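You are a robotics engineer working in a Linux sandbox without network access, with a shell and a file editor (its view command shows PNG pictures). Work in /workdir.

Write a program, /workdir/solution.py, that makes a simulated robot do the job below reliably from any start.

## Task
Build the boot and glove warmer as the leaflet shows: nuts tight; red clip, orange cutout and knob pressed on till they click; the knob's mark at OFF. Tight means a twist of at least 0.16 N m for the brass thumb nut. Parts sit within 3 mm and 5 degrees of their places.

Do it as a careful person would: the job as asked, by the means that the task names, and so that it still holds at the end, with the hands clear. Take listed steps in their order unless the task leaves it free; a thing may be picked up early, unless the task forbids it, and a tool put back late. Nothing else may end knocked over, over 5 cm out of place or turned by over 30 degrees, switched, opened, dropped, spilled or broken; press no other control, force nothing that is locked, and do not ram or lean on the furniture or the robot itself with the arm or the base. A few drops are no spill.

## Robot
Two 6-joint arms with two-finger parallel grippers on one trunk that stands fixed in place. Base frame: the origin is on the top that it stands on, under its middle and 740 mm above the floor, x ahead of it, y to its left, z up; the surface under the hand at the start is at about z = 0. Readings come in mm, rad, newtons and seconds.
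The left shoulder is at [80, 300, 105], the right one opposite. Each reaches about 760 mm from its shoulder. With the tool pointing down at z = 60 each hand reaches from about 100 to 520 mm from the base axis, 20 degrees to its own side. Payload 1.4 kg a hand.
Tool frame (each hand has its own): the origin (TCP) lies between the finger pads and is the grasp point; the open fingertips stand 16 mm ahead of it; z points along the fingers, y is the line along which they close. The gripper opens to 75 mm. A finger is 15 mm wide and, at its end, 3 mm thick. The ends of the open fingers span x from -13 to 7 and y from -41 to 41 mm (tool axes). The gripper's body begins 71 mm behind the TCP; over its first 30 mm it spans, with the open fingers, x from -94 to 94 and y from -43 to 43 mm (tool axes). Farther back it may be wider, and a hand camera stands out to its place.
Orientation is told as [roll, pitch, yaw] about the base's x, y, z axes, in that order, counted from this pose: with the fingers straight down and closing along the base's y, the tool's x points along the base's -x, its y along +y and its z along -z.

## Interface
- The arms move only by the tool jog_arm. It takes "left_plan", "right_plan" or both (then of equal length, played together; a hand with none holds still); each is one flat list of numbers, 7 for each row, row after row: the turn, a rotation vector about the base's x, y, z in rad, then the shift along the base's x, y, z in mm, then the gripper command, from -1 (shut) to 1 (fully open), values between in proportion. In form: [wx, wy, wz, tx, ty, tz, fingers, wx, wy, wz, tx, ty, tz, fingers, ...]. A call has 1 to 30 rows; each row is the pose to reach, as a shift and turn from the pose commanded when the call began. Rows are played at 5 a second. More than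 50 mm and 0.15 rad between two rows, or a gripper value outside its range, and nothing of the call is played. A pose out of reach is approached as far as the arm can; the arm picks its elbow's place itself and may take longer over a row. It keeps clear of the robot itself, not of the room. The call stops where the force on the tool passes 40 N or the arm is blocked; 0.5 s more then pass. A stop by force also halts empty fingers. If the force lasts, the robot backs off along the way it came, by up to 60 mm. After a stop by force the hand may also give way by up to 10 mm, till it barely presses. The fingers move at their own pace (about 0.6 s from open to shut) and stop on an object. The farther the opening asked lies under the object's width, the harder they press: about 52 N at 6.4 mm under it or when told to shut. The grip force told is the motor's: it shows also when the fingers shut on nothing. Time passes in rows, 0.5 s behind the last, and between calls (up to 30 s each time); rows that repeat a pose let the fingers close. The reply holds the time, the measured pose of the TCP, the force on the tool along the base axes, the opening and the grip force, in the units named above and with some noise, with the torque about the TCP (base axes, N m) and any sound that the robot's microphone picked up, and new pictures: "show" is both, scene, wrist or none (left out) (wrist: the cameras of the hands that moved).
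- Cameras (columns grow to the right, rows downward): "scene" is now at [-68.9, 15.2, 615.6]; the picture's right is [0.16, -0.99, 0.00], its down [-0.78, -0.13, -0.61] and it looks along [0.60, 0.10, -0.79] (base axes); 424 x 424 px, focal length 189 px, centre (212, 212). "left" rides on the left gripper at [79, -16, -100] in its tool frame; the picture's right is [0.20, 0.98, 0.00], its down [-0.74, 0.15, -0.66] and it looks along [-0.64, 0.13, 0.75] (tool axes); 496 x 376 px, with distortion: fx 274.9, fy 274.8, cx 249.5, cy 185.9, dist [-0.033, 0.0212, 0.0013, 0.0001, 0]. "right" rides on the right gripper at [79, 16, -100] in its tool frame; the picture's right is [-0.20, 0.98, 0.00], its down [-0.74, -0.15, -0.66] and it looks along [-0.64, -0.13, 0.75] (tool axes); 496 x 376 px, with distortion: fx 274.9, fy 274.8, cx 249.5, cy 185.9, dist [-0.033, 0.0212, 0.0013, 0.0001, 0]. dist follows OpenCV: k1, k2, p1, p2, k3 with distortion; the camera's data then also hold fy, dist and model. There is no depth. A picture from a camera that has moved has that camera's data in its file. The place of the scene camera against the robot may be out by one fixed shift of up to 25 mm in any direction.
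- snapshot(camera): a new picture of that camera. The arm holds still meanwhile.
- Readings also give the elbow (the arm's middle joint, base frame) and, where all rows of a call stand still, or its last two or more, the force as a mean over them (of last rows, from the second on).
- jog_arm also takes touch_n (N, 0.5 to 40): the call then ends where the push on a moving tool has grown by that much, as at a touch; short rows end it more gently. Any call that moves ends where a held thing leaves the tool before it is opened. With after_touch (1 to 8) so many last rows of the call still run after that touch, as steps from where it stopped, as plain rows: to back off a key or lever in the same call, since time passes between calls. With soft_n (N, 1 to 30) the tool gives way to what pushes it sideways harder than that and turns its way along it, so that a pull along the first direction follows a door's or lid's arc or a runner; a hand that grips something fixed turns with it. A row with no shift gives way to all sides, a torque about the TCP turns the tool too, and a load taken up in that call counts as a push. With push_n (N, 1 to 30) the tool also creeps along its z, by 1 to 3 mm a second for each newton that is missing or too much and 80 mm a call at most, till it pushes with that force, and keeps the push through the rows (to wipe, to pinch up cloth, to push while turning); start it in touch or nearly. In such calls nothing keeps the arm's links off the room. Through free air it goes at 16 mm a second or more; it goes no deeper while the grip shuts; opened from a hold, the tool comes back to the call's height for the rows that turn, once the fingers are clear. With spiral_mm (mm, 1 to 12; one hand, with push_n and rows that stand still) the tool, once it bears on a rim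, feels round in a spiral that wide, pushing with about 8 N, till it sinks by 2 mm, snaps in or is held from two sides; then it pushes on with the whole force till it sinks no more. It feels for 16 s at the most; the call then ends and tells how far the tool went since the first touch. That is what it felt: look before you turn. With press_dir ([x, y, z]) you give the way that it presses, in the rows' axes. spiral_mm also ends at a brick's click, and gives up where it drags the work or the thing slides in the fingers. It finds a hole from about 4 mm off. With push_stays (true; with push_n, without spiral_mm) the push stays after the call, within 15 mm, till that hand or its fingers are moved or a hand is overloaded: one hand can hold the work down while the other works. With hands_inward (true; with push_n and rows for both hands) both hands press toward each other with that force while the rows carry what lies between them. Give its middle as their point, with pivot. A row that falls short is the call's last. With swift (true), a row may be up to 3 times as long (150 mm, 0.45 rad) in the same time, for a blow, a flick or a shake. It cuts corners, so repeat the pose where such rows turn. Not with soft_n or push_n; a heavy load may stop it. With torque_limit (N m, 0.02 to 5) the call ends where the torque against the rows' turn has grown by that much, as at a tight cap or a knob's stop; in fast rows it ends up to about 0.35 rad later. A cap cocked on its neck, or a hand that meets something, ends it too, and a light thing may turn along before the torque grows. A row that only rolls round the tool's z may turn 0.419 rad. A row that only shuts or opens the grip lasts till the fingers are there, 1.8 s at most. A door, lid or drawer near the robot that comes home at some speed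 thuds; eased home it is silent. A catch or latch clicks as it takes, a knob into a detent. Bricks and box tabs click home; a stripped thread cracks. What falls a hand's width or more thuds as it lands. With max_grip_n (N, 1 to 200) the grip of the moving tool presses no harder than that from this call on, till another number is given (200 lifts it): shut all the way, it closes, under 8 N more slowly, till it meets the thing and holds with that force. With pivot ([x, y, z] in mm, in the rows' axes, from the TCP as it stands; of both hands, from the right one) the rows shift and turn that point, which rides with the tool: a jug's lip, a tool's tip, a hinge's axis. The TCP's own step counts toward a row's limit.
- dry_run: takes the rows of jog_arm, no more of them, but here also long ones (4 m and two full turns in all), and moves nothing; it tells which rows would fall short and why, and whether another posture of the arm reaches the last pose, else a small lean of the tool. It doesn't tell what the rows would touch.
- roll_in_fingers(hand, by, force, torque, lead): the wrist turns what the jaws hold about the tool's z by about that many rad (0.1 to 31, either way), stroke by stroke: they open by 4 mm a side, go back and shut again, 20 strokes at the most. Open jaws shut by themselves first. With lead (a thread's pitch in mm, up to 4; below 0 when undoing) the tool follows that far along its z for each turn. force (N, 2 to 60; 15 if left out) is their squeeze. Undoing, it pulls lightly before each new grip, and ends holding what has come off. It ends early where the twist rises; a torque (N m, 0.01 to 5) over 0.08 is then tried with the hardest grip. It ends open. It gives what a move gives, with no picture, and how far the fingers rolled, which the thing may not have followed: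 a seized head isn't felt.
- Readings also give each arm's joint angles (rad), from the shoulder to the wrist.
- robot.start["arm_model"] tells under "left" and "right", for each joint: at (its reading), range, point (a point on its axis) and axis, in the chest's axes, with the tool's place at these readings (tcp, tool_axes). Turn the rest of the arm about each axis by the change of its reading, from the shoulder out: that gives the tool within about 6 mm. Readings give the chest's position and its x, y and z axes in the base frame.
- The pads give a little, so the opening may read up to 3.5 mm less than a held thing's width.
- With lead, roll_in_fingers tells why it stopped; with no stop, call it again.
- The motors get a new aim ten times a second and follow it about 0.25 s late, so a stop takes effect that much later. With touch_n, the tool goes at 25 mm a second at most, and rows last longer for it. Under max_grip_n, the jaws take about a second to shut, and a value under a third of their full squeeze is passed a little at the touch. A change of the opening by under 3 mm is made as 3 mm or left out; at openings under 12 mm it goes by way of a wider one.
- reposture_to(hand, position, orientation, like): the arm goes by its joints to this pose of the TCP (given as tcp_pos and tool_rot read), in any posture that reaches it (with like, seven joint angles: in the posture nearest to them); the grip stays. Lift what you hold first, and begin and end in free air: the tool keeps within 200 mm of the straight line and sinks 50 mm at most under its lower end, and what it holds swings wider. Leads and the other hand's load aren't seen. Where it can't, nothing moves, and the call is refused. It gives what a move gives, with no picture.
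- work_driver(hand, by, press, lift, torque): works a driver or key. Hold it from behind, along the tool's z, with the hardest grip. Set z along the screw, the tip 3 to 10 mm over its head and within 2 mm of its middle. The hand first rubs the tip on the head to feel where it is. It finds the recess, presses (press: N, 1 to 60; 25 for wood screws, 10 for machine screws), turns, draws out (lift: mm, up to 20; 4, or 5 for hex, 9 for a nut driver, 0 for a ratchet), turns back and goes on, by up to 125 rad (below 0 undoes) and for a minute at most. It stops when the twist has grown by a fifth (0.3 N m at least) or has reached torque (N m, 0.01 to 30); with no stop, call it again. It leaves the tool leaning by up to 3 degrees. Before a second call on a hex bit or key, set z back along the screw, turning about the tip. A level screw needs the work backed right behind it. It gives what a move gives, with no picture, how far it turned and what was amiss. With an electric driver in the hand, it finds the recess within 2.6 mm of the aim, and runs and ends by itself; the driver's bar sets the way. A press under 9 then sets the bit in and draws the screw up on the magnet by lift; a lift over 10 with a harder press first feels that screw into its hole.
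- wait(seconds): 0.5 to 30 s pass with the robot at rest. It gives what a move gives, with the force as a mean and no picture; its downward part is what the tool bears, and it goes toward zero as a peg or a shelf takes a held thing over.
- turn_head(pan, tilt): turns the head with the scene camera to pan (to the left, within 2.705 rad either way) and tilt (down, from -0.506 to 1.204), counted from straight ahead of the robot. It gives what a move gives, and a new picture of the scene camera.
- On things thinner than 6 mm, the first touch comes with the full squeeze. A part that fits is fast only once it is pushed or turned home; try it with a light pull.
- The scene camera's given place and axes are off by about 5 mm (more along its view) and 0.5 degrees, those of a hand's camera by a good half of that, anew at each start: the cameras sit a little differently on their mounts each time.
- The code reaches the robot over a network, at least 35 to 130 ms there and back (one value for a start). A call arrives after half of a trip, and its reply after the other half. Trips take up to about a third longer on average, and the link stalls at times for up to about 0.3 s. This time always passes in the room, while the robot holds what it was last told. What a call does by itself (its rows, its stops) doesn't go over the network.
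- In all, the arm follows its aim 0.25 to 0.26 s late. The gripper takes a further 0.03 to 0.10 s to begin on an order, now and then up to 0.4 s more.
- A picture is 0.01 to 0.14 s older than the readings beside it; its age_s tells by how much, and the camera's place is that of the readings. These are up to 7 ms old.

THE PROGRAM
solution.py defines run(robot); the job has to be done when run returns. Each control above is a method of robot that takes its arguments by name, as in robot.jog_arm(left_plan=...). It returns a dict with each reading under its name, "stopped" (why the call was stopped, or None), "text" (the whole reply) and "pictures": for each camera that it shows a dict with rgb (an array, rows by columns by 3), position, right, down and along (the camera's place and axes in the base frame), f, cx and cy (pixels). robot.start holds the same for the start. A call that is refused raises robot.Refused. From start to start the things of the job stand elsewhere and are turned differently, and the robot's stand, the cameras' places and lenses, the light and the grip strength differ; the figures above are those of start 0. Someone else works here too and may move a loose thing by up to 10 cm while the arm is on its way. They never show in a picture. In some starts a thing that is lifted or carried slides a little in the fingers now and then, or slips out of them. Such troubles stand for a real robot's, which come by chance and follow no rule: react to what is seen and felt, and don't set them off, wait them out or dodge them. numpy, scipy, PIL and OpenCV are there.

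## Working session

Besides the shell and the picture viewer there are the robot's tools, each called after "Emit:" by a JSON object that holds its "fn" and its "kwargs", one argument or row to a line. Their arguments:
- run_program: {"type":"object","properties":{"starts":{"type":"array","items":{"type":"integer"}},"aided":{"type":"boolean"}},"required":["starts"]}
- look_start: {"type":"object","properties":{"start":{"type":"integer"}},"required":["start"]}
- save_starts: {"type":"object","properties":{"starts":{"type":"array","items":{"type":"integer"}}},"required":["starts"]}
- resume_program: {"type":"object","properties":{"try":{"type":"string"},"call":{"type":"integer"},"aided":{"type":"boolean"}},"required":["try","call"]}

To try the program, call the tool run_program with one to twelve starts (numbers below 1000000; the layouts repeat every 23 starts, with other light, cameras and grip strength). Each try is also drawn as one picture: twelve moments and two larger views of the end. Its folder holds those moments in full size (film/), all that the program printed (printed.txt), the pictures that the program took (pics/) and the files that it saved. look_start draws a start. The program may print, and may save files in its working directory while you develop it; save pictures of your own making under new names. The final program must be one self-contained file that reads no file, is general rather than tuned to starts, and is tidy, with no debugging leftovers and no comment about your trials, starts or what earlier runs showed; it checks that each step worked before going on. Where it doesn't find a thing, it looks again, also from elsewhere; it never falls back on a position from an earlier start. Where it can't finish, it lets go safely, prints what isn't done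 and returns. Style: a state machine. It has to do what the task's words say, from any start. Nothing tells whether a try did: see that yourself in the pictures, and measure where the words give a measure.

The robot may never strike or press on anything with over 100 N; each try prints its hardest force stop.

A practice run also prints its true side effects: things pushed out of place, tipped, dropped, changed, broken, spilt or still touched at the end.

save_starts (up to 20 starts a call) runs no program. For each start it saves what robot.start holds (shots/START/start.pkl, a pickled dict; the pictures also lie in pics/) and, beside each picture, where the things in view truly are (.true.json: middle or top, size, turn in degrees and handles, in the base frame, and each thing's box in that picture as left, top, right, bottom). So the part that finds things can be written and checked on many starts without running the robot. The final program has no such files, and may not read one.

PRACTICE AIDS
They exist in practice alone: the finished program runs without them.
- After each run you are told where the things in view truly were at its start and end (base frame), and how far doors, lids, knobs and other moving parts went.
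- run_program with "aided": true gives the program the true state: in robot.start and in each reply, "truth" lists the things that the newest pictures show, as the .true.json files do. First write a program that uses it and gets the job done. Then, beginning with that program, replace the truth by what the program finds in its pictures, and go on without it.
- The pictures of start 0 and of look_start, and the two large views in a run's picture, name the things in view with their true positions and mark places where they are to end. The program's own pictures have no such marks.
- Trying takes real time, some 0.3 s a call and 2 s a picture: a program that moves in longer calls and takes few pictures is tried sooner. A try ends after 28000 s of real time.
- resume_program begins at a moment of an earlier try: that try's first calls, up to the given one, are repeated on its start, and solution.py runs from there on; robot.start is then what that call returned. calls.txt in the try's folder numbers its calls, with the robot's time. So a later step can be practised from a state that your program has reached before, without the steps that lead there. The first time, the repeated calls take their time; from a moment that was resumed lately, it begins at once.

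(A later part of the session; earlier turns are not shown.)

View /workdir/v/a.png

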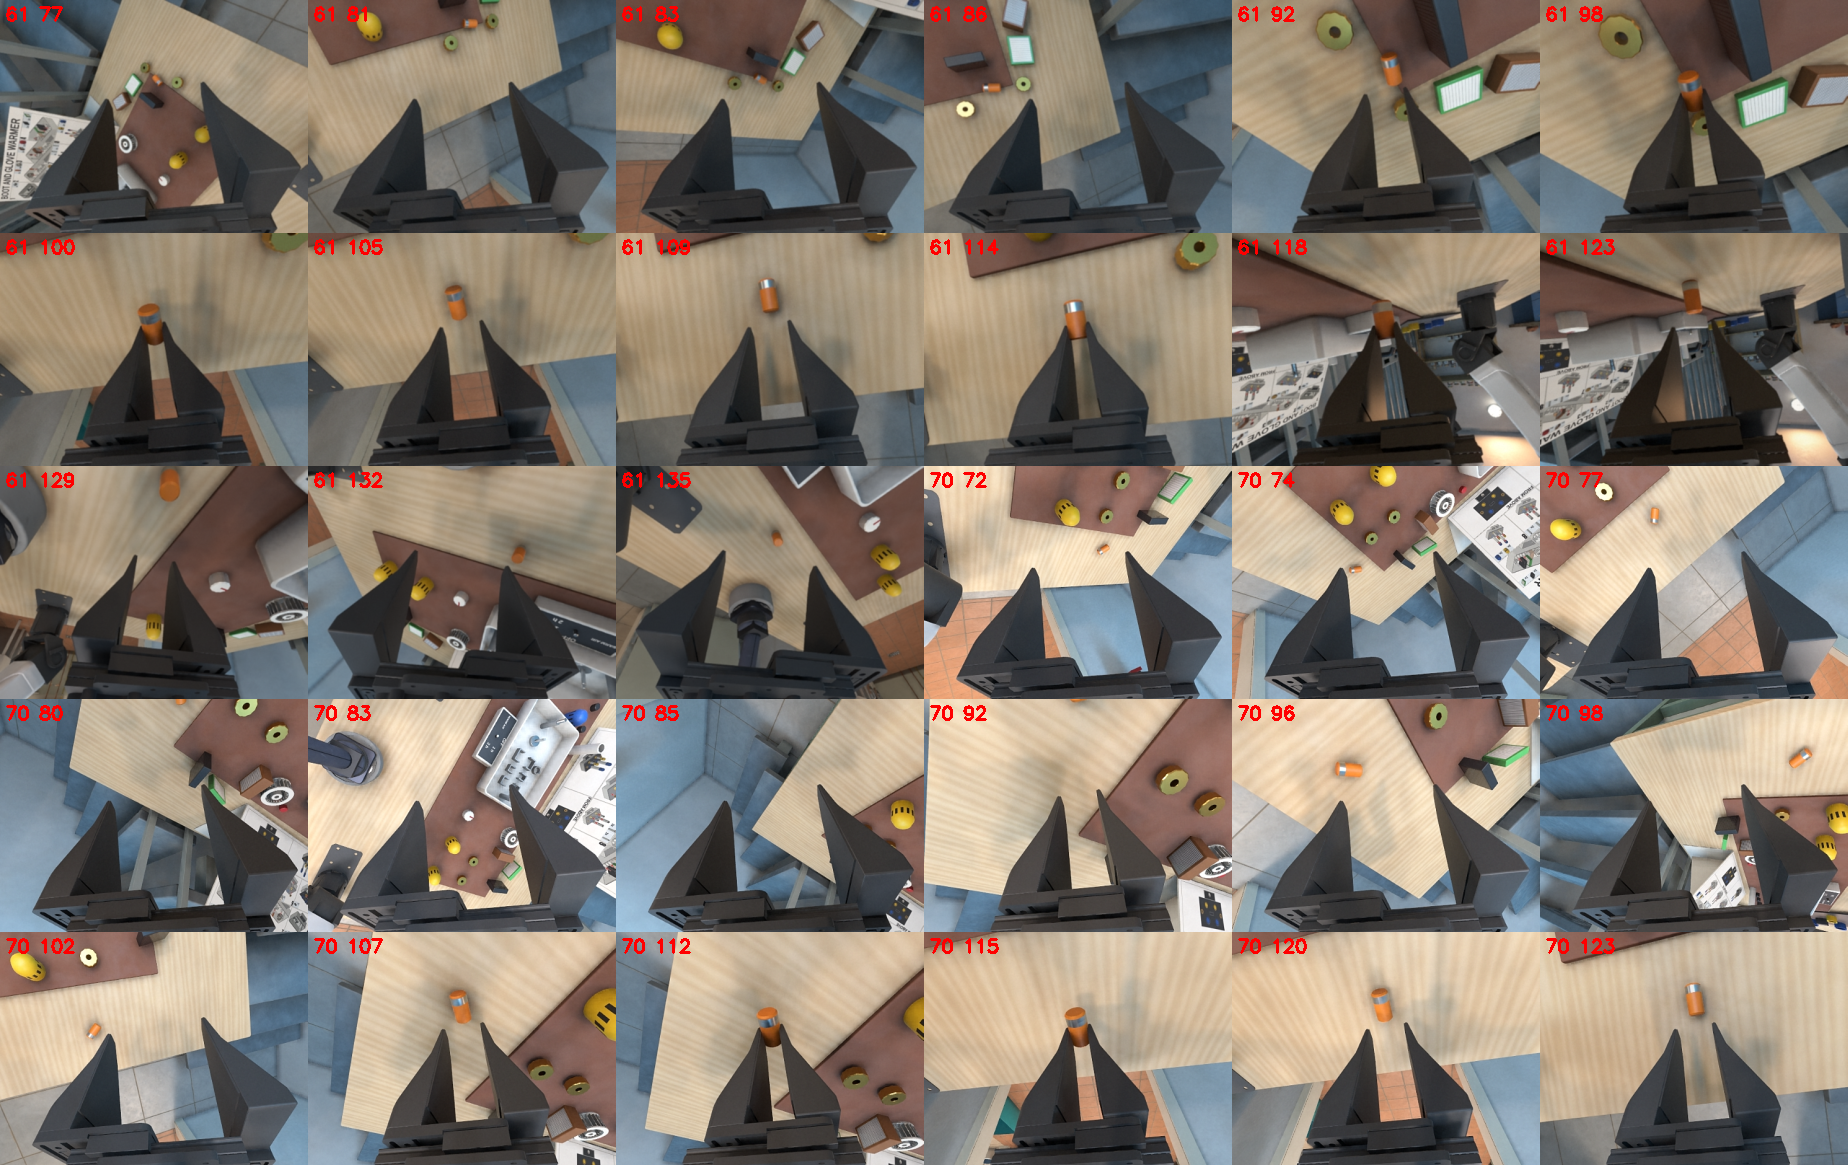

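View /workdir/v/b.png

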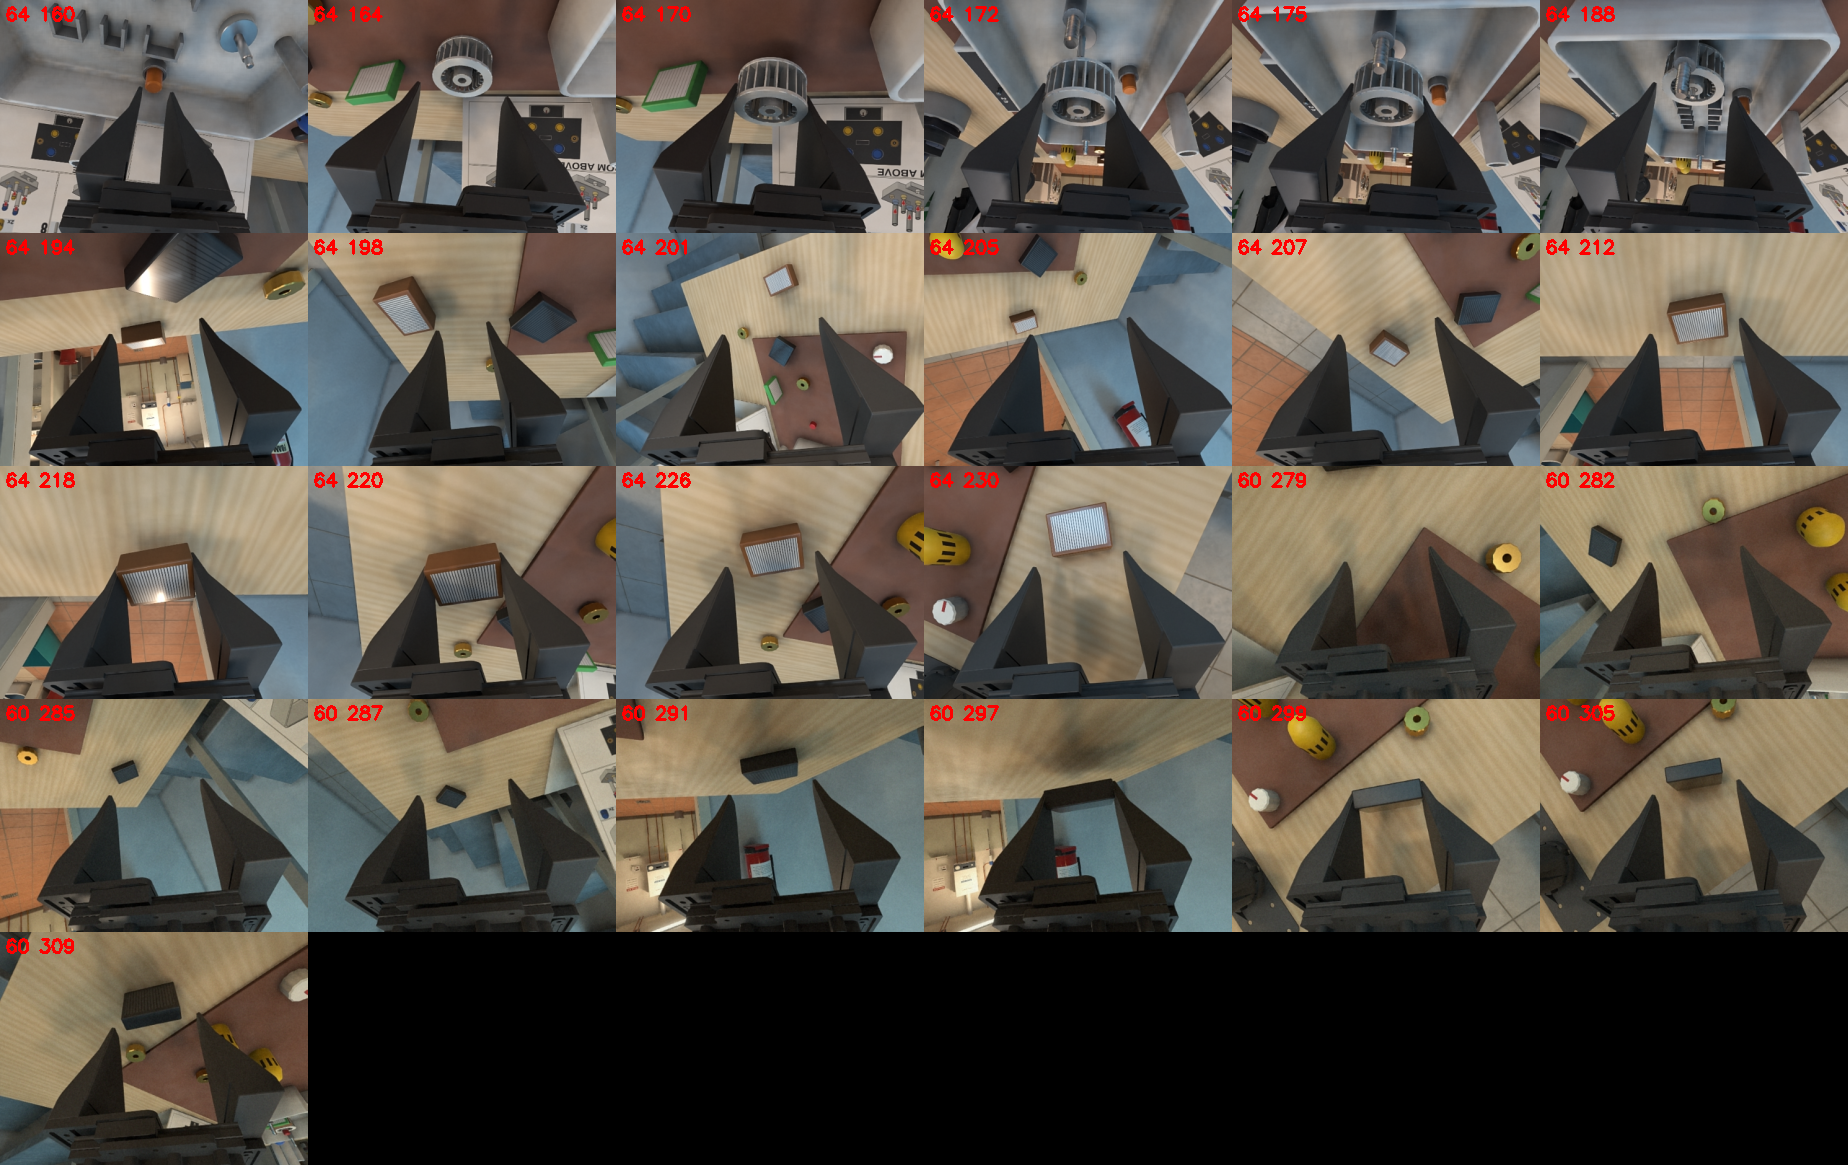

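```bash
cd /workdir && for s in 60 65 71; do cmp solution.py runs/030_start$s/solution.py && echo identical; done; grep -c "The warmer is built" runs/030_start*/printed.txt | tr '\n' ' '
```

```text
identical
identical
identical
runs/030_start60/printed.txt:1 runs/030_start61/printed.txt:1 runs/030_start62/printed.txt:1 runs/030_start63/printed.txt:1 runs/030_start64/printed.txt:1 runs/030_start65/printed.txt:1 runs/030_start66/printed.txt:1 runs/030_start67/printed.txt:1 runs/030_start68/printed.txt:1 runs/030_start69/printed.txt:1 runs/030_start70/printed.txt:1 runs/030_start71/printed.txt:1 
```

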